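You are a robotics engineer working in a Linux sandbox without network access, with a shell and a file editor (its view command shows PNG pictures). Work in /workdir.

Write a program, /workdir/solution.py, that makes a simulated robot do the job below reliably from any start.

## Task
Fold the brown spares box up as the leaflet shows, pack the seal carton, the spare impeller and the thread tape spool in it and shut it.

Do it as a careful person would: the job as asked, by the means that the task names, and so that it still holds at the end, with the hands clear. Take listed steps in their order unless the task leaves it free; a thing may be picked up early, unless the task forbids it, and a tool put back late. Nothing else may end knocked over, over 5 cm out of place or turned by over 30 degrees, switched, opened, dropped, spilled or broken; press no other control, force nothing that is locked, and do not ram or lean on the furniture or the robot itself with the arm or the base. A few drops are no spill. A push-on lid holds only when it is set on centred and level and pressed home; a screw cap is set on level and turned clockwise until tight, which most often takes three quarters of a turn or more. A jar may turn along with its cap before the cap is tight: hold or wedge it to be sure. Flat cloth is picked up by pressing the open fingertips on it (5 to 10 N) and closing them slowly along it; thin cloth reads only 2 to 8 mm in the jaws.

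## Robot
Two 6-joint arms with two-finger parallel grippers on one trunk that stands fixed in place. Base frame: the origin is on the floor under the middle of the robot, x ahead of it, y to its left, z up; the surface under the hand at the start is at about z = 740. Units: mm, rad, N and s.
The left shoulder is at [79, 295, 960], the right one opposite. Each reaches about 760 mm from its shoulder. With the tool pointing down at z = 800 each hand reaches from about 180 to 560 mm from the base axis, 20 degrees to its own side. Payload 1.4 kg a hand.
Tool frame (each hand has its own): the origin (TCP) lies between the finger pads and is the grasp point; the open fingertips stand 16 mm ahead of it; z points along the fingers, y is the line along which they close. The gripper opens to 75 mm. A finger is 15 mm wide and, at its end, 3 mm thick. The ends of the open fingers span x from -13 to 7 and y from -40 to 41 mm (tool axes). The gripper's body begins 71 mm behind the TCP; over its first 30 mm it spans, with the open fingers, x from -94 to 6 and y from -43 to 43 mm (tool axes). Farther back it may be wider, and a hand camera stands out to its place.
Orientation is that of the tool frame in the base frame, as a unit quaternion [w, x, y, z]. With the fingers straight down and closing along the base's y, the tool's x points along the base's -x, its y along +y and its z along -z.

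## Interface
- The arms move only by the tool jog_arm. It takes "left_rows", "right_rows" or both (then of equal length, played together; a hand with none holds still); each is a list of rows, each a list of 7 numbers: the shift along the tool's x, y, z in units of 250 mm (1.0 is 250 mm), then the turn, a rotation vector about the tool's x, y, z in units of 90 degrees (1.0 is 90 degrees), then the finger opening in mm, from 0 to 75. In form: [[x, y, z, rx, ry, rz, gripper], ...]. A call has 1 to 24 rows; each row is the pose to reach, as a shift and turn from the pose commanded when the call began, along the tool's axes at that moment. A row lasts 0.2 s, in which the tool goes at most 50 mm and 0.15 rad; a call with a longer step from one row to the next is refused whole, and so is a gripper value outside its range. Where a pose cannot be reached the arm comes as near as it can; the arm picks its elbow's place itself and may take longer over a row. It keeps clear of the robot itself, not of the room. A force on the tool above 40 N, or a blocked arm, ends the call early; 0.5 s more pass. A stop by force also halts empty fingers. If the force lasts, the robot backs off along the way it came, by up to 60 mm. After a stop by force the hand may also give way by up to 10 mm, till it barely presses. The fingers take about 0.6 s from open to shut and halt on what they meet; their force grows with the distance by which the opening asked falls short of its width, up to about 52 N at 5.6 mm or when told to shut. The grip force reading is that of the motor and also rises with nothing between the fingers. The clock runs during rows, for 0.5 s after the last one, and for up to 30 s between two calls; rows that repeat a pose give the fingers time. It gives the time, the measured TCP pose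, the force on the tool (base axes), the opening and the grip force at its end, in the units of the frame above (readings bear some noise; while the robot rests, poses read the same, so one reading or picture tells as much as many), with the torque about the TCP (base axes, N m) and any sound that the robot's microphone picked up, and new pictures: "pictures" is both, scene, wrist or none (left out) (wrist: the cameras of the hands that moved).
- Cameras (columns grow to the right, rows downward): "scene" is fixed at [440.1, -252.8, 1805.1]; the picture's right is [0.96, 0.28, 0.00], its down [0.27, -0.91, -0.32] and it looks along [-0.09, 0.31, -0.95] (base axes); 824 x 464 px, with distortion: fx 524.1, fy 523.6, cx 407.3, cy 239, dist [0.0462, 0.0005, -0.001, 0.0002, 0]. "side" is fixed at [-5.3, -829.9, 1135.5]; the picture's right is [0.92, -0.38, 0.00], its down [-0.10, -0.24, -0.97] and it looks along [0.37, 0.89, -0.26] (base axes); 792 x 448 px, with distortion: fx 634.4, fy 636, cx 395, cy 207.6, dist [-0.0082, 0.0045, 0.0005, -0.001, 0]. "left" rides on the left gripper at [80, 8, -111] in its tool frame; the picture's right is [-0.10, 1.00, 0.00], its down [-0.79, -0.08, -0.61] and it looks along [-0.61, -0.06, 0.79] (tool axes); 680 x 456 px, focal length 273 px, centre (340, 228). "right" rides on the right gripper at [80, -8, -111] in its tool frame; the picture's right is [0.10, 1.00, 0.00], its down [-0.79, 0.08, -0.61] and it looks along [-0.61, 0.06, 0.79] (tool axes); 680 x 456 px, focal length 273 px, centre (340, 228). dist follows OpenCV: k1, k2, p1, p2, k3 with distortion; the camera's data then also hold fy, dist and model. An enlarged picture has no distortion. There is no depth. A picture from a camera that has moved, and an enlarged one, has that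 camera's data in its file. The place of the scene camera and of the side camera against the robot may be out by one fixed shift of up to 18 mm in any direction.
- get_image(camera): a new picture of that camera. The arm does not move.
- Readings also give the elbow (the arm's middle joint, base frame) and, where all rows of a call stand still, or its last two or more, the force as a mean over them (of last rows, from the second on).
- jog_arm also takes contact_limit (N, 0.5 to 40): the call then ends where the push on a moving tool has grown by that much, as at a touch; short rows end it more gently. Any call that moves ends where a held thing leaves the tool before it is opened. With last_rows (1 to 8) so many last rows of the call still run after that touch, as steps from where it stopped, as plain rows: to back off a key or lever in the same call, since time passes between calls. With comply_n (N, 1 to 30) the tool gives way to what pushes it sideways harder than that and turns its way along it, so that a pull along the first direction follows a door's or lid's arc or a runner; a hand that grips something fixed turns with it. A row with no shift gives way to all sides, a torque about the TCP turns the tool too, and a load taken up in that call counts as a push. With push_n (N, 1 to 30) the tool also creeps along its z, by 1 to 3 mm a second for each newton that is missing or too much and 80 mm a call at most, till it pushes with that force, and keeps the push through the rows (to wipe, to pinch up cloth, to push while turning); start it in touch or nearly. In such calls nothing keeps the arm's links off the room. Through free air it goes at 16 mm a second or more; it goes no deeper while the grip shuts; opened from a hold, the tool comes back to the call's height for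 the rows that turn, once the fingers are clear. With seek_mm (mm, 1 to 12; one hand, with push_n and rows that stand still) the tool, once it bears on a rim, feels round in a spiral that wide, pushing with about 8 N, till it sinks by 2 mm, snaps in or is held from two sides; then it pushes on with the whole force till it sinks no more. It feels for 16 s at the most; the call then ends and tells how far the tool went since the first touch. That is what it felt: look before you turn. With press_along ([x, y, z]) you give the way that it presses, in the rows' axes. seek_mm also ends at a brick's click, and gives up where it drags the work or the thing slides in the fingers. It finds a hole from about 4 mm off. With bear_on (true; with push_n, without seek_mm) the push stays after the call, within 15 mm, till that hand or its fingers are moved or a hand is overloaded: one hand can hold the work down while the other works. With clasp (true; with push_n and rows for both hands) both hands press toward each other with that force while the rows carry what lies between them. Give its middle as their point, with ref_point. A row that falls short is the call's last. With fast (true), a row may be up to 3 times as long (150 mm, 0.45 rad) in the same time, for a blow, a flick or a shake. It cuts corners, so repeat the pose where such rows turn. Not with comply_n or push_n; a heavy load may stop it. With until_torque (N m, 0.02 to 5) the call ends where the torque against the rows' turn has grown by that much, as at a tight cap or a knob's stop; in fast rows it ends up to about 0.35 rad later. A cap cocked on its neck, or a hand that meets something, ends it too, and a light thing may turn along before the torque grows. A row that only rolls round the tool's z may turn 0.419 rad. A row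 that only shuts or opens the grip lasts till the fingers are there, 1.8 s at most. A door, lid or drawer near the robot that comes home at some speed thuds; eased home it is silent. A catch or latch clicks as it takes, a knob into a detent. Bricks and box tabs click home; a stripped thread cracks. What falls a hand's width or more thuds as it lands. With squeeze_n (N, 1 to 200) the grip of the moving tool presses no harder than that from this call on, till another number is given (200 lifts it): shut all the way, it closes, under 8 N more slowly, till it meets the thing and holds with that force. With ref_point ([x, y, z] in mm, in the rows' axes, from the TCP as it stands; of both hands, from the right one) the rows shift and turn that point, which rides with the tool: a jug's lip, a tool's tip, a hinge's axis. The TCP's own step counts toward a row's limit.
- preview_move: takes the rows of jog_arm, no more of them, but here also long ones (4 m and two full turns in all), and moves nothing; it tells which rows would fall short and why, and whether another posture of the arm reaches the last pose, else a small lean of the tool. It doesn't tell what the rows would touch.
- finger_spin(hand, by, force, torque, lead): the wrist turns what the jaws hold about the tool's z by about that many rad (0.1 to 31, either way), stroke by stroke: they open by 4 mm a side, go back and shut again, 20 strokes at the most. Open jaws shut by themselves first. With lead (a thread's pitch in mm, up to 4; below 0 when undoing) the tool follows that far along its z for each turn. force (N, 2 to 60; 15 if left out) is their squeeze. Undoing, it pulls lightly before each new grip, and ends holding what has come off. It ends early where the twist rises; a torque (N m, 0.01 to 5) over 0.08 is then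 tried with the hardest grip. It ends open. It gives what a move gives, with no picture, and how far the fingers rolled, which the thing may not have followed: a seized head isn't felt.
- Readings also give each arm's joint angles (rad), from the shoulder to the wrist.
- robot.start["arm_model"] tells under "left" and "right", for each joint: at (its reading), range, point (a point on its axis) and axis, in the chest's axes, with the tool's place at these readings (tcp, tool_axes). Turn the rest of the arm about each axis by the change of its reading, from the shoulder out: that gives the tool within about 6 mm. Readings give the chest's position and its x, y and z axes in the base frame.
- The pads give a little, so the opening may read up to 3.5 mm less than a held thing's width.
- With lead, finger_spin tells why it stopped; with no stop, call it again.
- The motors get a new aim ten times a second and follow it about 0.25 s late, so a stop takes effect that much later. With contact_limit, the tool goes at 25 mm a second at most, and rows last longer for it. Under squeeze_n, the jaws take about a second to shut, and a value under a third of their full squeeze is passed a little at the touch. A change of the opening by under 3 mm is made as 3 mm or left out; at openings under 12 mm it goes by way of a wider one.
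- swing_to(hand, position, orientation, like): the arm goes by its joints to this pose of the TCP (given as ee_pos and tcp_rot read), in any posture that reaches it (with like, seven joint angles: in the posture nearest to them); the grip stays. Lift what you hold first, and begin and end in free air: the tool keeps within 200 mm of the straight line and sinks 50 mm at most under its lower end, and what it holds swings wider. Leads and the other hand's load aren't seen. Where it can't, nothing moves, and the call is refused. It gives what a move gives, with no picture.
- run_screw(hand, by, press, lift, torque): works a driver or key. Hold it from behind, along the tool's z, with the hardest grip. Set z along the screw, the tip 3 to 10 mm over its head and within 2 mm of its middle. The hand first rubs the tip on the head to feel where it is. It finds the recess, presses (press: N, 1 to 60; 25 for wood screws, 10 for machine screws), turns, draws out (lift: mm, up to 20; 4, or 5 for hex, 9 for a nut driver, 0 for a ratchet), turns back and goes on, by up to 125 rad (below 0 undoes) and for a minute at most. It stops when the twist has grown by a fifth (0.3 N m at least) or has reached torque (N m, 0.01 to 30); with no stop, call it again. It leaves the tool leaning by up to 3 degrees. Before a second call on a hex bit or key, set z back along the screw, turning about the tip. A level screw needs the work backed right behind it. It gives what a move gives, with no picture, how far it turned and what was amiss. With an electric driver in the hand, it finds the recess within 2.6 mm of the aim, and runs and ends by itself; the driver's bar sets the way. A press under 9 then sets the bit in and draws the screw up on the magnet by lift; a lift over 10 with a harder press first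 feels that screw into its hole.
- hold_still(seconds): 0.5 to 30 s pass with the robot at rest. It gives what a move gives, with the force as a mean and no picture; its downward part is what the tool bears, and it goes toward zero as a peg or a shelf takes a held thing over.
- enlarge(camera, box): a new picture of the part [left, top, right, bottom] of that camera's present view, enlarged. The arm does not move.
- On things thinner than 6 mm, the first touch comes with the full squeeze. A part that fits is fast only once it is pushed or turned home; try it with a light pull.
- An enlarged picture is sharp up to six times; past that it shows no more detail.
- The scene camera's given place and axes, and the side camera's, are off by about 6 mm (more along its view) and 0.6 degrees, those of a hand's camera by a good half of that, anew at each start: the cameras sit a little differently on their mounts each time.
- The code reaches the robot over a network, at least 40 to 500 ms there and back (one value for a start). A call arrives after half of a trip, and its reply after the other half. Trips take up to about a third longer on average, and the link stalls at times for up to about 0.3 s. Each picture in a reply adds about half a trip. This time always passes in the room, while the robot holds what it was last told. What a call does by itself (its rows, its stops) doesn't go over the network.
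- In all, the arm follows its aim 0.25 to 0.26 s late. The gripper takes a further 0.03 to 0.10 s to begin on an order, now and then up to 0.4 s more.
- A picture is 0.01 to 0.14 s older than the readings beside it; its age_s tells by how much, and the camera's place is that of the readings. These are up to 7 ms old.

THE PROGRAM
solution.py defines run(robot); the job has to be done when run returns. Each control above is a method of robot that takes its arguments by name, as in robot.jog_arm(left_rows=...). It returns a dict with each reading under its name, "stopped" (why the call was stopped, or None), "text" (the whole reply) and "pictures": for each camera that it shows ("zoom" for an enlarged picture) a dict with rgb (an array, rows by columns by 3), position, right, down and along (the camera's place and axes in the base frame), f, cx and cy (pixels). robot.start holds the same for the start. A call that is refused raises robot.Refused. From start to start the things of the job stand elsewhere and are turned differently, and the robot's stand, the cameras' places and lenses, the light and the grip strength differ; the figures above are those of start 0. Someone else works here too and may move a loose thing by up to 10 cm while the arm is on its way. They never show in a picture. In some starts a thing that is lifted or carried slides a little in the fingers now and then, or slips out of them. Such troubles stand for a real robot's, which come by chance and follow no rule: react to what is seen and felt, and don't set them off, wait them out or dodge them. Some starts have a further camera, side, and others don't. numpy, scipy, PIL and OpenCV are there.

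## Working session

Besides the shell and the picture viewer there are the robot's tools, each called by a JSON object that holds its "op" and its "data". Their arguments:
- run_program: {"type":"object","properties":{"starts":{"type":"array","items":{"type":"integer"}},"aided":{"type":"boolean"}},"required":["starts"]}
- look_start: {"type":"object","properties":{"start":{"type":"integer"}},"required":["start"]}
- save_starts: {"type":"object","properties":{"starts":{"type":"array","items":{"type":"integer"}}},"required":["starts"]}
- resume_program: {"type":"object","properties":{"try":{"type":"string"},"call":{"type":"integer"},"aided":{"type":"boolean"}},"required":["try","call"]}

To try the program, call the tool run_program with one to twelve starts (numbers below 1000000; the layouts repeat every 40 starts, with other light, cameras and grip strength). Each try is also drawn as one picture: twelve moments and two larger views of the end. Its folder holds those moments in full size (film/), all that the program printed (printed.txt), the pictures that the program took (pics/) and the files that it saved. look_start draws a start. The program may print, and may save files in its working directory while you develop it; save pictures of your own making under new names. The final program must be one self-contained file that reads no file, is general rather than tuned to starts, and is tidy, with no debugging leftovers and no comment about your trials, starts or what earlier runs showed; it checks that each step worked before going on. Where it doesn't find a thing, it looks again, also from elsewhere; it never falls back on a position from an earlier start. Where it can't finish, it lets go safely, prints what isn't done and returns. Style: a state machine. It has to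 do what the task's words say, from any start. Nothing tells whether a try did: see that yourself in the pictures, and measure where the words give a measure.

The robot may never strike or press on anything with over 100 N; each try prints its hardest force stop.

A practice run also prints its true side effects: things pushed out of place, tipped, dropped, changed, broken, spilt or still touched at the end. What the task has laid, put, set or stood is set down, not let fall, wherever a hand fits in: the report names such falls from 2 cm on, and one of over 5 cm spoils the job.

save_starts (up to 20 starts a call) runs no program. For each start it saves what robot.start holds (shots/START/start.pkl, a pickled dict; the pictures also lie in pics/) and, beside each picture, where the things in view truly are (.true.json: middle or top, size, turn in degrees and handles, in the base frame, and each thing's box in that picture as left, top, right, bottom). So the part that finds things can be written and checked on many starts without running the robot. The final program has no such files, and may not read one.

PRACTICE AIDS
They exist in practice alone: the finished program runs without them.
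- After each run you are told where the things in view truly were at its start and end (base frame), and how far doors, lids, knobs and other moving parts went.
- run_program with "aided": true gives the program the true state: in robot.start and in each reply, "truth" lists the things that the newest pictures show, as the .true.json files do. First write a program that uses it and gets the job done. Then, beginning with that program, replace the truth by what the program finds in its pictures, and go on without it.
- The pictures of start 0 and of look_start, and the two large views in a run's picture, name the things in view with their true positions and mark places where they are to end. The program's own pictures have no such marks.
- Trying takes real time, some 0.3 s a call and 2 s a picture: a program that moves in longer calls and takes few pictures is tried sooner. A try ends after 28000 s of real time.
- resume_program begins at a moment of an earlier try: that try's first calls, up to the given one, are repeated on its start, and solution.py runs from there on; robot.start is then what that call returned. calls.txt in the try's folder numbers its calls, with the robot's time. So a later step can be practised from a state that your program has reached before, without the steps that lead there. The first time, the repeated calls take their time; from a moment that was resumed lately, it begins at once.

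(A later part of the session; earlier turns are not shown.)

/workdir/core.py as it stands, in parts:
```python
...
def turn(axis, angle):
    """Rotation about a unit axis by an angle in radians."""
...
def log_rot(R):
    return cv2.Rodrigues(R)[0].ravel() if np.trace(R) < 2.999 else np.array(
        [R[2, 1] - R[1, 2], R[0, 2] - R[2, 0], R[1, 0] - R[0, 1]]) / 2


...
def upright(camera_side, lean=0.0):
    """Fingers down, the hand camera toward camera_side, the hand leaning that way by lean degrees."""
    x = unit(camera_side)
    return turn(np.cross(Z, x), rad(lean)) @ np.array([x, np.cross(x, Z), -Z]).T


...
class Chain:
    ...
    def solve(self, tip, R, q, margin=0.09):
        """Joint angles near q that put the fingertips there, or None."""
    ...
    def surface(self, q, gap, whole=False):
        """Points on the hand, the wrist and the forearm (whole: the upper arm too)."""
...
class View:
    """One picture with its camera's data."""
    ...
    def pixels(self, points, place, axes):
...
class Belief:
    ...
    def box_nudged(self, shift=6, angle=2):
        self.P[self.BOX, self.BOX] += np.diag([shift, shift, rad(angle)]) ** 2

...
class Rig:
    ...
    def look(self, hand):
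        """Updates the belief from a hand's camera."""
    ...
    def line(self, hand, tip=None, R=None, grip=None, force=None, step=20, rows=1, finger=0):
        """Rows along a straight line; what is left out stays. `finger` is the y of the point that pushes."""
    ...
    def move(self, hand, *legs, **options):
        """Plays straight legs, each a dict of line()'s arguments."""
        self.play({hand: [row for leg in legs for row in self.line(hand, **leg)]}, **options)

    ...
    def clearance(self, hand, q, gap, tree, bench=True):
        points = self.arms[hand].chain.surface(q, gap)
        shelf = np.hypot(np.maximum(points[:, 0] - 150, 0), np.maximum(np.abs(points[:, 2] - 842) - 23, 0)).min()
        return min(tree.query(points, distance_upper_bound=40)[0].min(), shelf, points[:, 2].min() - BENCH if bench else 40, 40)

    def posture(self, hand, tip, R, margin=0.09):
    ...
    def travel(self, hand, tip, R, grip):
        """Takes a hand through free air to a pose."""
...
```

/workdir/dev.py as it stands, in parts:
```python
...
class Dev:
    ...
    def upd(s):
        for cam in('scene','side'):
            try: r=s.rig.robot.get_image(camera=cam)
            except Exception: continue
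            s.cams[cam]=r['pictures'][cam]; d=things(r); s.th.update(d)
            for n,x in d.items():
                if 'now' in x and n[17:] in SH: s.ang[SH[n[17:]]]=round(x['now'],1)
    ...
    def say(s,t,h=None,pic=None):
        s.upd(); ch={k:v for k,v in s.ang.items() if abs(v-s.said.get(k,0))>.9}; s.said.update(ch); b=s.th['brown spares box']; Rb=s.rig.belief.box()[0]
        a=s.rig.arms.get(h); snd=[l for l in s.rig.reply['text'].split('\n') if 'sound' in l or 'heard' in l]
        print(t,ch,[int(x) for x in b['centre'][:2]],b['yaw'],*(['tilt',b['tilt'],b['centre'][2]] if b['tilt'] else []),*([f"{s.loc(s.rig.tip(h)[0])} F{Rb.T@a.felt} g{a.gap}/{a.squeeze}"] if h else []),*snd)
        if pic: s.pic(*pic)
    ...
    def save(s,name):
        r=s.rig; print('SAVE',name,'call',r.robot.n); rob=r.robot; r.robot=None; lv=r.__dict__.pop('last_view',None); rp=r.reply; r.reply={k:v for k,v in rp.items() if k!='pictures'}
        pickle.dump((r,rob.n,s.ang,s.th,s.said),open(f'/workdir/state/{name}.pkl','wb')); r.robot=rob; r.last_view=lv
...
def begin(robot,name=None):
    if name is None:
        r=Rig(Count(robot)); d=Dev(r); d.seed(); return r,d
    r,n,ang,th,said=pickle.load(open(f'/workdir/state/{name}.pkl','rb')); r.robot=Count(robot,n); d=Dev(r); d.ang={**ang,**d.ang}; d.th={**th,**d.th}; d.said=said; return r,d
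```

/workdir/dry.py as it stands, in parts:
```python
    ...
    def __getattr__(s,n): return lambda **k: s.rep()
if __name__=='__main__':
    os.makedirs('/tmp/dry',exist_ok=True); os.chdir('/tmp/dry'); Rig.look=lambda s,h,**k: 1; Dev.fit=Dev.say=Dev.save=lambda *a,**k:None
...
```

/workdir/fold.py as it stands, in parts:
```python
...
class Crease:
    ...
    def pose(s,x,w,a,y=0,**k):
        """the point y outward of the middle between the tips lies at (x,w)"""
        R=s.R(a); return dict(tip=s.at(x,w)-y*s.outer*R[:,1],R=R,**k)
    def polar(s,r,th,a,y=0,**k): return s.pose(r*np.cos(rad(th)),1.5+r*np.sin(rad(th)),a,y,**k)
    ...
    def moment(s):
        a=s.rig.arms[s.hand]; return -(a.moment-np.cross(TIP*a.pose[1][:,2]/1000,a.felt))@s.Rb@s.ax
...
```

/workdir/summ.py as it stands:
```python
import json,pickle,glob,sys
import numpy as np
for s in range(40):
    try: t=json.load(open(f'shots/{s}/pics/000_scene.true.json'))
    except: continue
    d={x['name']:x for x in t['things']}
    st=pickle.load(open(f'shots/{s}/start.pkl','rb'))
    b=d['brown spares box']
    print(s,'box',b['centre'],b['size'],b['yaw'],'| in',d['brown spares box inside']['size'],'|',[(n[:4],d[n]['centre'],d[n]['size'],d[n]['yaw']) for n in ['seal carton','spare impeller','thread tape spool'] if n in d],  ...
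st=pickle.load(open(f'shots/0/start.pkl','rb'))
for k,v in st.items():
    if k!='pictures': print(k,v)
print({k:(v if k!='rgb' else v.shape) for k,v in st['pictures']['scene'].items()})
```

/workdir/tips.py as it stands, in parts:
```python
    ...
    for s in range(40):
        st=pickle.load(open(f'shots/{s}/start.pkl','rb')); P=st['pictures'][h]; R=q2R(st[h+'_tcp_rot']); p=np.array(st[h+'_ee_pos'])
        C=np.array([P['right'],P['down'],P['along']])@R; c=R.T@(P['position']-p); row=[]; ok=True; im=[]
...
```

```bash
cd /workdir
cat > solution.py <<'EOF'
import sys; sys.path.insert(0,'/workdir')
from fold import *
def run(robot):
    r,d=begin(robot,'b'); H='left'; c=Crease(r,'L',H,1,25); rr=38; a=-25
    def sw(a0,a1): r.move(H,*[c.polar(rr,90+a,a,force=-2*Z) for a in np.linspace(a0,a1,int(abs(a1-a0)/4)+2)[1:]]); d.upd(); return d.ang['L']
    for top,wait,back in((28,20,-5),(45,20,0),(55,20,10)):
        m=sw(a,top); r.robot.hold_still(seconds=wait); a=back; b=sw(top,a); print('M',round(c.moment(),2))
        r.move(H,dict(grip=50,force=0*Z,rows=4)); d.upd(); f=d.ang['L']; r.robot.hold_still(seconds=10); d.say(f'max {m} wait {wait} back {b} free {f}',H)
        r.move(H,dict(grip=0,rows=4))
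EOF
```

```text
(no output)
```

{"op": "resume_program", "data": {"try": "030_start13", "call": 47, "aided": true}}

```text
start 13: the program crashed; ended at 145 s after 30 calls; force stops 0; side effects: sp box left side is still touched; picture: runs/032_start13/film.png
truly, at the start (base frame, mm): brown spares box middle [406.0, 45.0, 741.0], turned 13.0 degrees; seal carton middle [405.0, -351.0, 752.0], turned 149.0 degrees; brown spares box inside top [406.0, 47.0, 743.0], turned 13.0 degrees; spare impeller middle [544.0, -158.0, 751.0], turned 3.0 degrees; thread tape spool middle [392.0, -239.0, 749.0], turned 73.0 degrees; brown spares box left side middle [295.0, 19.0, 741.0], turned to -0.0 degrees (shut 90.0, open 0.0); brown spares box left back ear middle [274.0, 109.0, 741.0], turned to 0.0 degrees (shut 90.0, open 0.0); brown spares box left front ear middle [317.0, -71.0, 741.0], turned to -0.0 degrees (shut 90.0, open 0.0); brown spares box back wall middle [385.0, 137.0, 741.0], turned to -0.0 degrees (shut 90.0, open 0.0); brown spares box left lid wing middle [264.0, 203.0, 741.0], turned to 0.0 degrees (shut 90.0, open 0.0); brown spares box front wall middle [428.0, -47.0, 741.0], turned to -0.0 degrees (shut 90.0, open 0.0); brown spares box wall top middle [435.0, -77.0, 741.0], turned to -0.0 degrees (shut 90.0, open 0.0); brown spares box lid middle [364.0, 224.0, 741.0], turned to -0.0 degrees (shut 90.0, open 0.0); brown spares box inner wall middle [442.0, -106.0, 741.0], turned to -0.0 degrees (shut 90.0, open 0.0); brown spares box right side middle [517.0, 71.0, 741.0], turned to -0.0 degrees (shut 90.0, open 0.0); brown spares box right back ear middle [496.0, 161.0, 741.0], turned to 0.0 degrees (shut 90.0, open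 0.0)
truly, at the end (base frame, mm): brown spares box middle [406.0, 45.0, 742.0], turned 14.0 degrees; seal carton middle [405.0, -351.0, 752.0], turned 149.0 degrees; brown spares box inside top [406.0, 46.0, 743.0], turned 14.0 degrees; spare impeller middle [544.0, -158.0, 751.0], turned 3.0 degrees; thread tape spool middle [392.0, -239.0, 749.0], turned 73.0 degrees; brown spares box left side middle [322.0, 24.0, 769.0], turned to 88.8 degrees (shut 90.0, open 0.0); brown spares box left back ear middle [300.0, 114.0, 769.0], turned to -0.5 degrees (shut 90.0, open 0.0); brown spares box left front ear middle [344.0, -66.0, 769.0], turned to -0.3 degrees (shut 90.0, open 0.0); brown spares box back wall middle [384.0, 136.0, 742.0], turned to 0.1 degrees (shut 90.0, open 0.0); brown spares box front wall middle [429.0, -47.0, 742.0], turned to 0.1 degrees (shut 90.0, open 0.0); brown spares box wall top middle [436.0, -77.0, 742.0], turned to 0.4 degrees (shut 90.0, open 0.0); brown spares box left lid wing middle [263.0, 201.0, 742.0], turned to 0.1 degrees (shut 90.0, open 0.0); brown spares box inner wall middle [443.0, -107.0, 742.0], turned to 0.0 degrees (shut 90.0, open 0.0); brown spares box lid middle [363.0, 223.0, 742.0], turned to 0.0 degrees (shut 90.0, open 0.0); brown spares box right side middle [517.0, 72.0, 742.0], turned to 0.8 degrees (shut 90.0, open 0.0); brown spares box right back ear middle [495.0, 161.0, 742.0], turned to 0.5 degrees (shut 90.0, open 0.0)
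truly, parts that move: brown spares box left side turns from 90 (shut) to 0 (open) degrees: -0 at the start, -0 to 133.5 on the way, 88.8 at the end; brown spares box left back ear turns from 90 (shut) to 0 (open) degrees: 0 at the start, -0.5 to 0.1 on the way, -0.5 at the end; brown spares box left front ear turns from 90 (shut) to 0 (open) degrees: -0 at the start, -0.3 to -0 on the way, -0.3 at the end; brown spares box back wall turns from 90 (shut) to 0 (open) degrees: -0 at the start, -1.1 to 0.4 on the way, 0.1 at the end; brown spares box left lid wing turns from 90 (shut) to 0 (open) degrees: 0 at the start, 0 to 0.1 on the way, 0.1 at the end; brown spares box front wall turns from 90 (shut) to 0 (open) degrees: -0 at the start, -0 to 1.4 on the way, 0.1 at the end; brown spares box wall top turns from 90 (shut) to 0 (open) degrees: -0 at the start, -0 to 0.4 on the way, 0.4 at the end; brown spares box lid turns from 90 (shut) to 0 (open) degrees: -0 at the start, -0.1 to 0.2 on the way, 0 at the end
M 0.04
max 115.5 wait 20 back 84.0 free 68.1 {'L': 68.1, 'B': -0.1} [409, 48] 14.0 [-90.5   1.2  39. ] F[ 1.6 -0.4 -0.9] g49.6/0.1
M 0.0
max 133.2 wait 20 back 89.5 free 79.4 {'L': 79.4, 'F': 0.2} [407, 47] 14.0 [-87.5   1.1  41.1] F[ 0.3 -0.7 -0.2] g49.8/0.0
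Traceback (most recent call last):
  File "solution.py", line 7, in run
    m=sw(a,top); r.robot.hold_still(seconds=wait); a=back; b=sw(top,a); print('M',round(c.moment(),2))
  File "solution.py", line 5, in sw
    def sw(a0,a1): r.move(H,*[c.polar(rr,90+a,a,force=-2*Z) for a in np.linspace(a0,a1,int(abs(a1-a0)/4)+2)[1:]]); d.upd(); return d.ang['L']
                   ~~~~~~^^^^^^^^^^^^^^^^^^^^^^^^^^^^^^^^^^^^^^^^^^^^^^^^^^^^^^^^^^^^^^^^^^^^^^^^^^^^^^^^^^^^^^^^
  File "/workdir/core.py", line 597, in move
    self.play({hand: [row for leg in legs for row in self.line(hand, **leg)]}, **options)
                                                     ~~~~~~~~~^^^^^^^^^^^^^
  File "/workdir/core.py", line 566, in line
    raise Trouble(f'the {hand} hand cannot reach {t.round()}')
core.Trouble: the left hand cannot reach [355.  32. 766.]
```

```bash
cd /workdir
cat > scan3.py <<'EOF'
from fold import *
import sys
st=pickle.load(open('shots/13/start.pkl','rb'))
class Rb: start=st
r=Rig(Rb()); r.obstacles={}
tree=cKDTree([[0,0,5000.]])
def best(name,h):
    b=(0,None); ch=r.arms[h].chain
    for side in(1,-1):
        for lean in(-25,-12,0,12,25):
            c=Crease(r,name,h,side,lean); q=None; top=0
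            for k,g,t in [(c.pose(c.W-8,5,-25,16),32,0),(c.pose(20,0,-3),75,0)]+[(c.polar(28,90+a,a),0,a) for a in(20,30,35,40,45,50,55,60)]:
                q=r.posture(h,k['tip'],k['R']) if q is None else ch.solve(k['tip'],k['R'],q)
                if q is None or r.clearance(h,q,g,tree,False)<12 or ch.surface(q,g)[len(FINGER)*4:,2].min()<750: break
                top=t
            if top>b[0]: b=(top,side,lean)
    return b
for cx in(350,400,450,500):
  for cy in(-80,0,80):
    row=[]
    for yaw in(-15,0,15,30,45):
        r.belief.x[42:45]=cx,cy,rad(yaw)
        row.append(' '.join(max((f'{best(n,h)[0]:02d}{h[0]}' for h in HANDS)) for n in('L','R','LW','RW')))
    print(cx,f'{cy:4d}',' | '.join(row),flush=True)
EOF
time python3 scan3.py
```

```text
350  -80 00r 60r 45r 00r | 00r 40r 00r 55l | 00r 00r 00r 60l | 40r 60l 00r 40l | 35r 60l 00r 30l
350    0 00r 60r 40l 00r | 00r 00r 00r 50l | 00r 60l 00r 60l | 35r 60l 00r 40l | 30r 60l 00r 30l
350   80 00r 00r 40l 00r | 00r 40l 00r 50l | 00r 60l 00r 55l | 30r 60l 00r 40l | 20r 60l 00r 30l
400  -80 55r 00r 30l 00r | 45r 00r 45l 00r | 50l 00r 20l 60l | 60l 00r 00r 60l | 60l 60l 00r 40l
400    0 55r 00r 30l 00r | 40r 00r 45l 00r | 55l 00r 35l 60l | 60l 60l 00r 60l | 60l 60l 00r 40l
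400   80 50r 00r 35l 00r | 45l 00r 40l 00r | 55l 00r 40l 55l | 60l 60l 00r 60l | 60l 60l 00r 40l
450  -80 45r 00r 20l 00r | 35r 00r 40l 00r | 35l 00r 55l 60l | 55l 00r 30r 60l | 60l 60l 00r 60l
450    0 45r 00r 20l 00r | 35r 00r 40l 00r | 45l 00r 50l 40l | 60l 00r 30l 60l | 60l 60l 00r 60l
450   80 35r 00r 30l 00r | 35l 00r 35l 00r | 45l 00r 40l 00r | 60l 00r 35l 60l | 60l 60l 00r 60l
500  -80 35r 00r 00r 00r | 35r 00r 30l 00r | 20r 00r 45l 00r | 30l 00r 60l 60l | 30r 00r 45l 60l
500    0 30r 00r 00r 00r | 20r 00r 30l 00r | 30l 00r 40l 00r | 45l 00r 60l 60l | 60l 00r 45l 60l
500   80 20r 00r 20l 00r | 35l 00r 20l 00r | 35l 00r 40l 00r | 50l 00r 55l 55l | 60l 00r 45l 60l
real	1m0.723s
user	0m59.635s
sys	0m0.070s
```

```bash
cd /workdir && cat > top2.py <<'EOF'
from dev import *
import json,sys
def topview(P,res=4,x=(100,860),y=(-560,560)):
    v=View(P,'scene'); g=np.mgrid[x[1]:x[0]:-res,y[1]:y[0]:-res].transpose(1,2,0).astype(float); X_=np.concatenate([g,np.full(g.shape[:2]+(1,),740.)],-1)
    uv=v.pixels(X_,v.place,v.axes).astype('f4'); return cv2.remap(v.rgb,uv[...,0],uv[...,1],cv2.INTER_LINEAR)
if __name__=='__main__':
    I=[]
    for s in range(40):
        st=pickle.load(open(f'shots/{s}/start.pkl','rb')); im=topview(st['pictures']['scene'],5); im=np.clip(im[...,::-1]*(110/im[im.sum(2)>0].mean())**.8,0,255).astype('u1').copy()
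        for x in(200,400,600): cv2.line(im,(0,(860-x)//5),(8,(860-x)//5),(0,255,255)); cv2.circle(im,(112,(860-x)//5),1,(0,255,255),-1)
        cv2.putText(im,str(s),(3,14),0,.5,(0,0,255),2); I.append(im)
    I+=[0*im]*2; cv2.imwrite('m.png',np.vstack([np.hstack(I[i:i+7]) for i in range(0,42,7)]))
EOF
python3 top2.py
```

```text
(no output)
```

View /workdir/m.png

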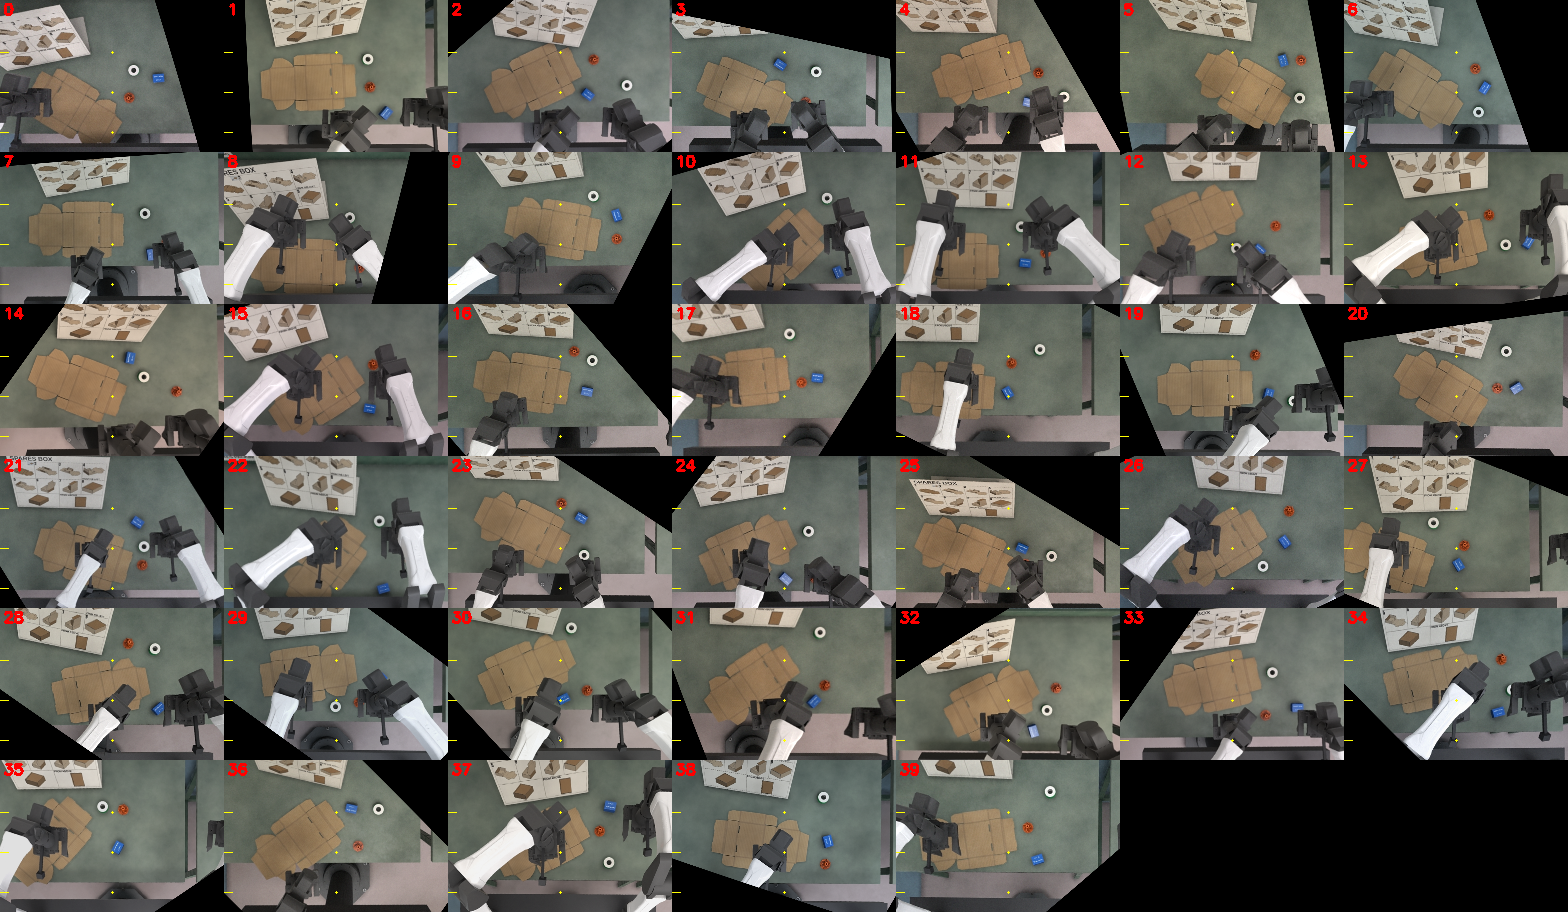

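```bash
cd /workdir
cat > solution.py <<'EOF'
import sys; sys.path.insert(0,'/workdir')
from fold import *
def run(robot):
    r,d=begin(robot); H='left'; B=r.belief
    for h in HANDS: r.look(h)
    r.travel('right',np.array([330,-330,950.]),upright(-X),75); r.look('right')
    for at,cam,g,N,dy,sh in(((0,0),Y,75,8,15,(0,0)),((0,0),-X,75,14,15,(0,0)),((0,94),Y,75,8,-15,(0,0)),((114,60),-X,75,8,15,(0,0)),((0,0),Y,75,8,0,(30,0)),((0,0),Y,75,8,0,(0,-40))):
        Rb,tb=B.box(); p=tb+Rb@[*at,0]
        try: r.travel(H,p+40*Z,Rb@upright(cam),g)
        except Trouble as e: print(e); continue
        r.look(H); Rb,tb=B.box(); p=tb+Rb@[*at,0]; R=Rb@upright(cam)
        r.move(H,dict(tip=p+10*Z,R=R),dict(tip=p+1*Z,step=3),dict(tip=p+3*Z,force=-N*Z)); d.say('press',H); t0,R0=r.tip(H)
        r.move(H,dict(tip=p+3*Z+[*sh,0],R=turn(Z,rad(dy))@R,rows=8)); t1,R1=r.tip(H); d.say(f'drag {dy} {sh}: hand {t1-t0} {deg(log_rot(R1@R0.T))} M{r.arms[H].moment*10}',H)
        r.move(H,dict(tip=t1,force=0*Z),dict(tip=t1+40*Z)); B.x[B.BOX]=*(t1+turn(Z,rad(dy*.6))@(tb-t0))[:2],B.x[44]+rad(dy*.6); B.box_nudged(10,6); d.say(f'fit {r.look(H):.2f} {B.x[42:44]} {deg(B.x[44]):.1f}')
EOF
python3 dry.py 13; python3 summ.py | awk 'NR<=41' | cut -c1-150 | egrep '^ ?(2|10|15|22|24|26|30|31|35|36|37) '
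```

```text
calls 30 []
2 box [474.0, 76.0, 741.0] [173.0, 133.0, 3.0] 25.0 | in [146.0, 96.0] | [('seal', [387.0, -149.0, 752.0], [55.0, 40.0, 24.0], 52.0), ('spar', [560.0,
10 box [392.0, -16.0, 741.0] [173.0, 133.0, 3.0] 45.0 | in [146.0, 96.0] | [('seal', [253.0, -260.0, 752.0], [55.0, 40.0, 24.0], 23.0), ('spar', [469.
15 box [422.0, 42.0, 741.0] [173.0, 133.0, 3.0] 34.0 | in [146.0, 96.0] | [('seal', [326.0, -178.0, 752.0], [55.0, 40.0, 24.0], -99.0), ('spar', [545.
22 box [375.0, 21.0, 741.0] [173.0, 133.0, 3.0] 53.0 | in [146.0, 96.0] | [('seal', [209.0, -237.0, 752.0], [55.0, 40.0, 24.0], 107.0), ('spar', [352.
24 box [374.0, 235.0, 741.0] [173.0, 133.0, 3.0] -156.0 | in [146.0, 96.0] | [('seal', [261.0, 5.0, 752.0], [55.0, 40.0, 24.0], 48.0), ('spar', [258.0
26 box [429.0, 34.0, 741.0] [173.0, 133.0, 3.0] 32.0 | in [146.0, 96.0] | [('seal', [426.0, -248.0, 752.0], [55.0, 40.0, 24.0], -145.0), ('spar', [584
30 box [515.0, 198.0, 741.0] [173.0, 133.0, 3.0] -156.0 | in [146.0, 96.0] | [('seal', [398.0, -28.0, 752.0], [55.0, 40.0, 24.0], 117.0), ('spar', [44
31 box [516.0, 100.0, 741.0] [173.0, 133.0, 3.0] 34.0 | in [146.0, 96.0] | [('seal', [406.0, -158.0, 752.0], [55.0, 40.0, 24.0], -45.0), ('spar', [485
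35 box [484.0, 274.0, 741.0] [173.0, 133.0, 3.0] 49.0 | in [146.0, 96.0] | [('seal', [416.0, -35.0, 752.0], [55.0, 40.0, 24.0], -28.0), ('spar', [607.
36 box [487.0, 154.0, 741.0] [173.0, 133.0, 3.0] 36.0 | in [146.0, 96.0] | [('seal', [619.0, -72.0, 752.0], [55.0, 40.0, 24.0], 78.0), ('spar', [430.0
37 box [450.0, 50.0, 741.0] [173.0, 133.0, 3.0] 27.0 | in [146.0, 96.0] | [('seal', [604.0, -244.0, 752.0], [55.0, 40.0, 24.0], 80.0), ('spar', [487.0Traceback (most recent call last):
  File "/workdir/dry.py", line 26, in <module>
    with contextlib.redirect_stdout(f): runpy.run_path('/workdir/solution.py')['run'](F)
                                        ~~~~~~~~~~~~~~~~~~~~~~~~~~~~~~~~~~~~~~~~~~~~~^^^
  File "/workdir/solution.py", line 13, in run
    r.move(H,dict(tip=p+3*Z+[*sh,0],R=turn(Z,rad(dy))@R,rows=8)); t1,R1=r.tip(H); d.say(f'drag {dy} {sh}: hand {t1-t0} {deg(log_rot(R1@R0.T))} M{r.arms[H].moment*10}',H)
    ~~~~~~^^^^^^^^^^^^^^^^^^^^^^^^^^^^^^^^^^^^^^^^^^^^^^^^^^^^^^
  File "/workdir/core.py", line 597, in move
    self.play({hand: [row for leg in legs for row in self.line(hand, **leg)]}, **options)
                                                     ~~~~~~~~~^^^^^^^^^^^^^
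  File "/workdir/core.py", line 566, in line
    raise Trouble(f'the {hand} hand cannot reach {t.round()}')
core.Trouble: the left hand cannot reach [451.  -2. 743.]
```

{"op": "run_program", "data": {"starts": [13], "aided": true}}

```text
start 13: the program ran to its end; ended at 88 s after 82 calls; force stops 0; side effects: none; picture: runs/033_start13/film.png
truly, at the start (base frame, mm): brown spares box middle [406.0, 45.0, 741.0], turned 13.0 degrees; seal carton middle [405.0, -351.0, 752.0], turned 149.0 degrees; brown spares box inside top [406.0, 47.0, 743.0], turned 13.0 degrees; spare impeller middle [544.0, -158.0, 751.0], turned 3.0 degrees; thread tape spool middle [392.0, -239.0, 749.0], turned 73.0 degrees; brown spares box left side middle [295.0, 19.0, 741.0], turned to -0.0 degrees (shut 90.0, open 0.0); brown spares box left back ear middle [274.0, 109.0, 741.0], turned to 0.0 degrees (shut 90.0, open 0.0); brown spares box left front ear middle [317.0, -71.0, 741.0], turned to -0.0 degrees (shut 90.0, open 0.0); brown spares box back wall middle [385.0, 137.0, 741.0], turned to -0.0 degrees (shut 90.0, open 0.0); brown spares box left lid wing middle [264.0, 203.0, 741.0], turned to 0.0 degrees (shut 90.0, open 0.0); brown spares box front wall middle [428.0, -47.0, 741.0], turned to -0.0 degrees (shut 90.0, open 0.0); brown spares box wall top middle [435.0, -77.0, 741.0], turned to -0.0 degrees (shut 90.0, open 0.0); brown spares box lid middle [364.0, 224.0, 741.0], turned to -0.0 degrees (shut 90.0, open 0.0); brown spares box inner wall middle [442.0, -106.0, 741.0], turned to -0.0 degrees (shut 90.0, open 0.0); brown spares box right side middle [517.0, 71.0, 741.0], turned to -0.0 degrees (shut 90.0, open 0.0); brown spares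 box right back ear middle [496.0, 161.0, 741.0], turned to 0.0 degrees (shut 90.0, open 0.0)
truly, at the end (base frame, mm): brown spares box middle [412.0, 36.0, 741.0], turned 16.0 degrees; seal carton middle [405.0, -351.0, 752.0], turned 149.0 degrees; brown spares box inside top [412.0, 37.0, 743.0], turned 16.0 degrees; spare impeller middle [544.0, -158.0, 751.0], turned 3.0 degrees; thread tape spool middle [392.0, -239.0, 749.0], turned 73.0 degrees; brown spares box front wall middle [438.0, -55.0, 742.0], turned to 0.0 degrees (shut 90.0, open 0.0); brown spares box back wall middle [386.0, 126.0, 741.0], turned to 0.0 degrees (shut 90.0, open 0.0); brown spares box left side middle [302.0, 4.0, 742.0], turned to 0.2 degrees (shut 90.0, open 0.0); brown spares box right side middle [522.0, 68.0, 742.0], turned to 0.1 degrees (shut 90.0, open 0.0); brown spares box wall top middle [447.0, -84.0, 742.0], turned to -0.0 degrees (shut 90.0, open 0.0); brown spares box left front ear middle [329.0, -85.0, 742.0], turned to 0.0 degrees (shut 90.0, open 0.0); brown spares box left back ear middle [277.0, 93.0, 742.0], turned to 0.1 degrees (shut 90.0, open 0.0); brown spares box right front ear middle [547.0, -21.0, 742.0], turned to 0.0 degrees (shut 90.0, open 0.0); brown spares box right back ear middle [496.0, 157.0, 742.0], turned to 0.1 degrees (shut 90.0, open 0.0); brown spares box inner wall middle [456.0, -114.0, 742.0], turned to -0.0 degrees (shut 90.0, open 0.0); brown spares box lid middle [361.0, 212.0, 742.0], turned to 0.0 degrees (shut 90.0, open 0.0)
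truly, parts that move: brown spares box left side turns from 90 (shut) to 0 (open) degrees: -0 at the start, -0 to 0.2 on the way, 0.2 at the end; brown spares box left back ear turns from 90 (shut) to 0 (open) degrees: 0 at the start, 0 to 0.2 on the way, 0.1 at the end; brown spares box left front ear turns from 90 (shut) to 0 (open) degrees: -0 at the start, -0 to -0 on the way, 0 at the end; brown spares box back wall turns from 90 (shut) to 0 (open) degrees: -0 at the start, -0 to 0.1 on the way, 0 at the end; brown spares box left lid wing turns from 90 (shut) to 0 (open) degrees: 0 at the start, 0 to 0 on the way, 0 at the end; brown spares box front wall turns from 90 (shut) to 0 (open) degrees: -0 at the start, -0 to -0 on the way, 0 at the end; brown spares box wall top turns from 90 (shut) to 0 (open) degrees: -0 at the start, -0 to -0 on the way, -0 at the end; brown spares box lid turns from 90 (shut) to 0 (open) degrees: -0 at the start, -0 to 0.1 on the way, 0 at the end
press {} [406, 45] 13.0 [ 0.8 -1.8  4.3] F[ 0.1 -0.2  7.4] g74.9/0.1
drag 15 (0, 0): hand [-1.7  3.   0.7] [ 1.5  0.6 13.3] M[-0.4 -0.1 -1.9] {} [406, 45] 13.0 [-0.2  1.6  5. ] F[-0.5  2.1  8.2] g75.0/0.1
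fit 0.87 [406.6  47.8] 13.5 {} [406, 45] 13.0
press {} [406, 45] 13.0 [ 1.5 -1.   5.3] F[-0.2 -1.4 14.6] g74.8/0.0
drag 15 (0, 0): hand [8.  3.3 0.3] [ 0.4 -1.8 14.4] M[ 4.6  2.5 -0.8] {} [406, 45] 13.0 [10.   0.3  5.7] F[ 2.3 -1.4 15. ] g74.9/0.1
fit 0.00 [417.   46.1] 22.5 {} [406, 45] 13.0
press {} [406, 45] 13.0 [-1.  90.7  3.7] F[ 0.8 -0.5  6.1] g74.9/0.1
drag -15 (0, 0): hand [-0.4 -5.3 -0.2] [ -1.    0.  -14.2] M[0.3 2.6 1.4] {} [406, 45] 13.0 [-2.6 85.6  3.5] F[ 1.2 -1.3  9. ] g74.9/0.0
fit 0.98 [410.1  42.4] 13.5 {} [406, 45] 13.0
press {} [406, 45] 13.0 [116.5  58.5   5.1] F[ 2.3 -3.   8. ] g74.9/0.2
drag 15 (0, 0): hand [ 5.   4.7 -0.5] [ 0.5 -1.  13.8] M[ 2.1  0.6 -1.8] {} [411, 41] 16.0 [122.4  62.    4.5] F[ 2.9 -1.2  8.8] g75.0/0.0
fit 1.00 [418.6  37.4] 15.8 {} [411, 41] 16.0
press {} [411, 41] 16.0 [-0.8 -1.4  4.3] F[0.9 0.7 9. ] g74.8/0.0
drag 0 (30, 0): hand [6.  1.3 2.4] [1.3 4.2 0.3] M[ 0.9 -3.5  0.6] {} [414, 42] 16.0 [ 5.3 -1.7  6.8] F[-5.5  0.5  9.8] g74.5/0.0
fit 1.00 [418.7  39.5] 16.3 {} [414, 42] 16.0
press {} [414, 42] 16.0 [-1.  -3.4  4.5] F[-0.7 -0.4  7.3] g74.9/0.2
drag 0 (0, -40): hand [-2.9 -9.2  0.9] [ 5.2  1.9 -0.3] M[-0.5  2.  -0.8] {} [412, 36] 16.0 [ -6.4 -11.5   5.4] F[1.  5.  8.8] g74.8/0.1
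fit 1.00 [416.9  33.3] 16.1 {} [412, 36] 16.0
```

```bash
cd /workdir; ls
```

```text
__pycache__
boxm.py
cal1.py
cal2.py
cal3.py
core.py
dev.py
dry.py
fold.py
fr.py
geo.py
gp.py
kin.py
lib0.py
lib1.py
lib2.py
m.png
mont.py
pics
reach.py
rect.py
runs
scan.py
scan2.py
scan3.py
shots
solution.py
start0
state
summ.py
t_ekf.py
tips.py
top.py
top2.py
vis.py
```

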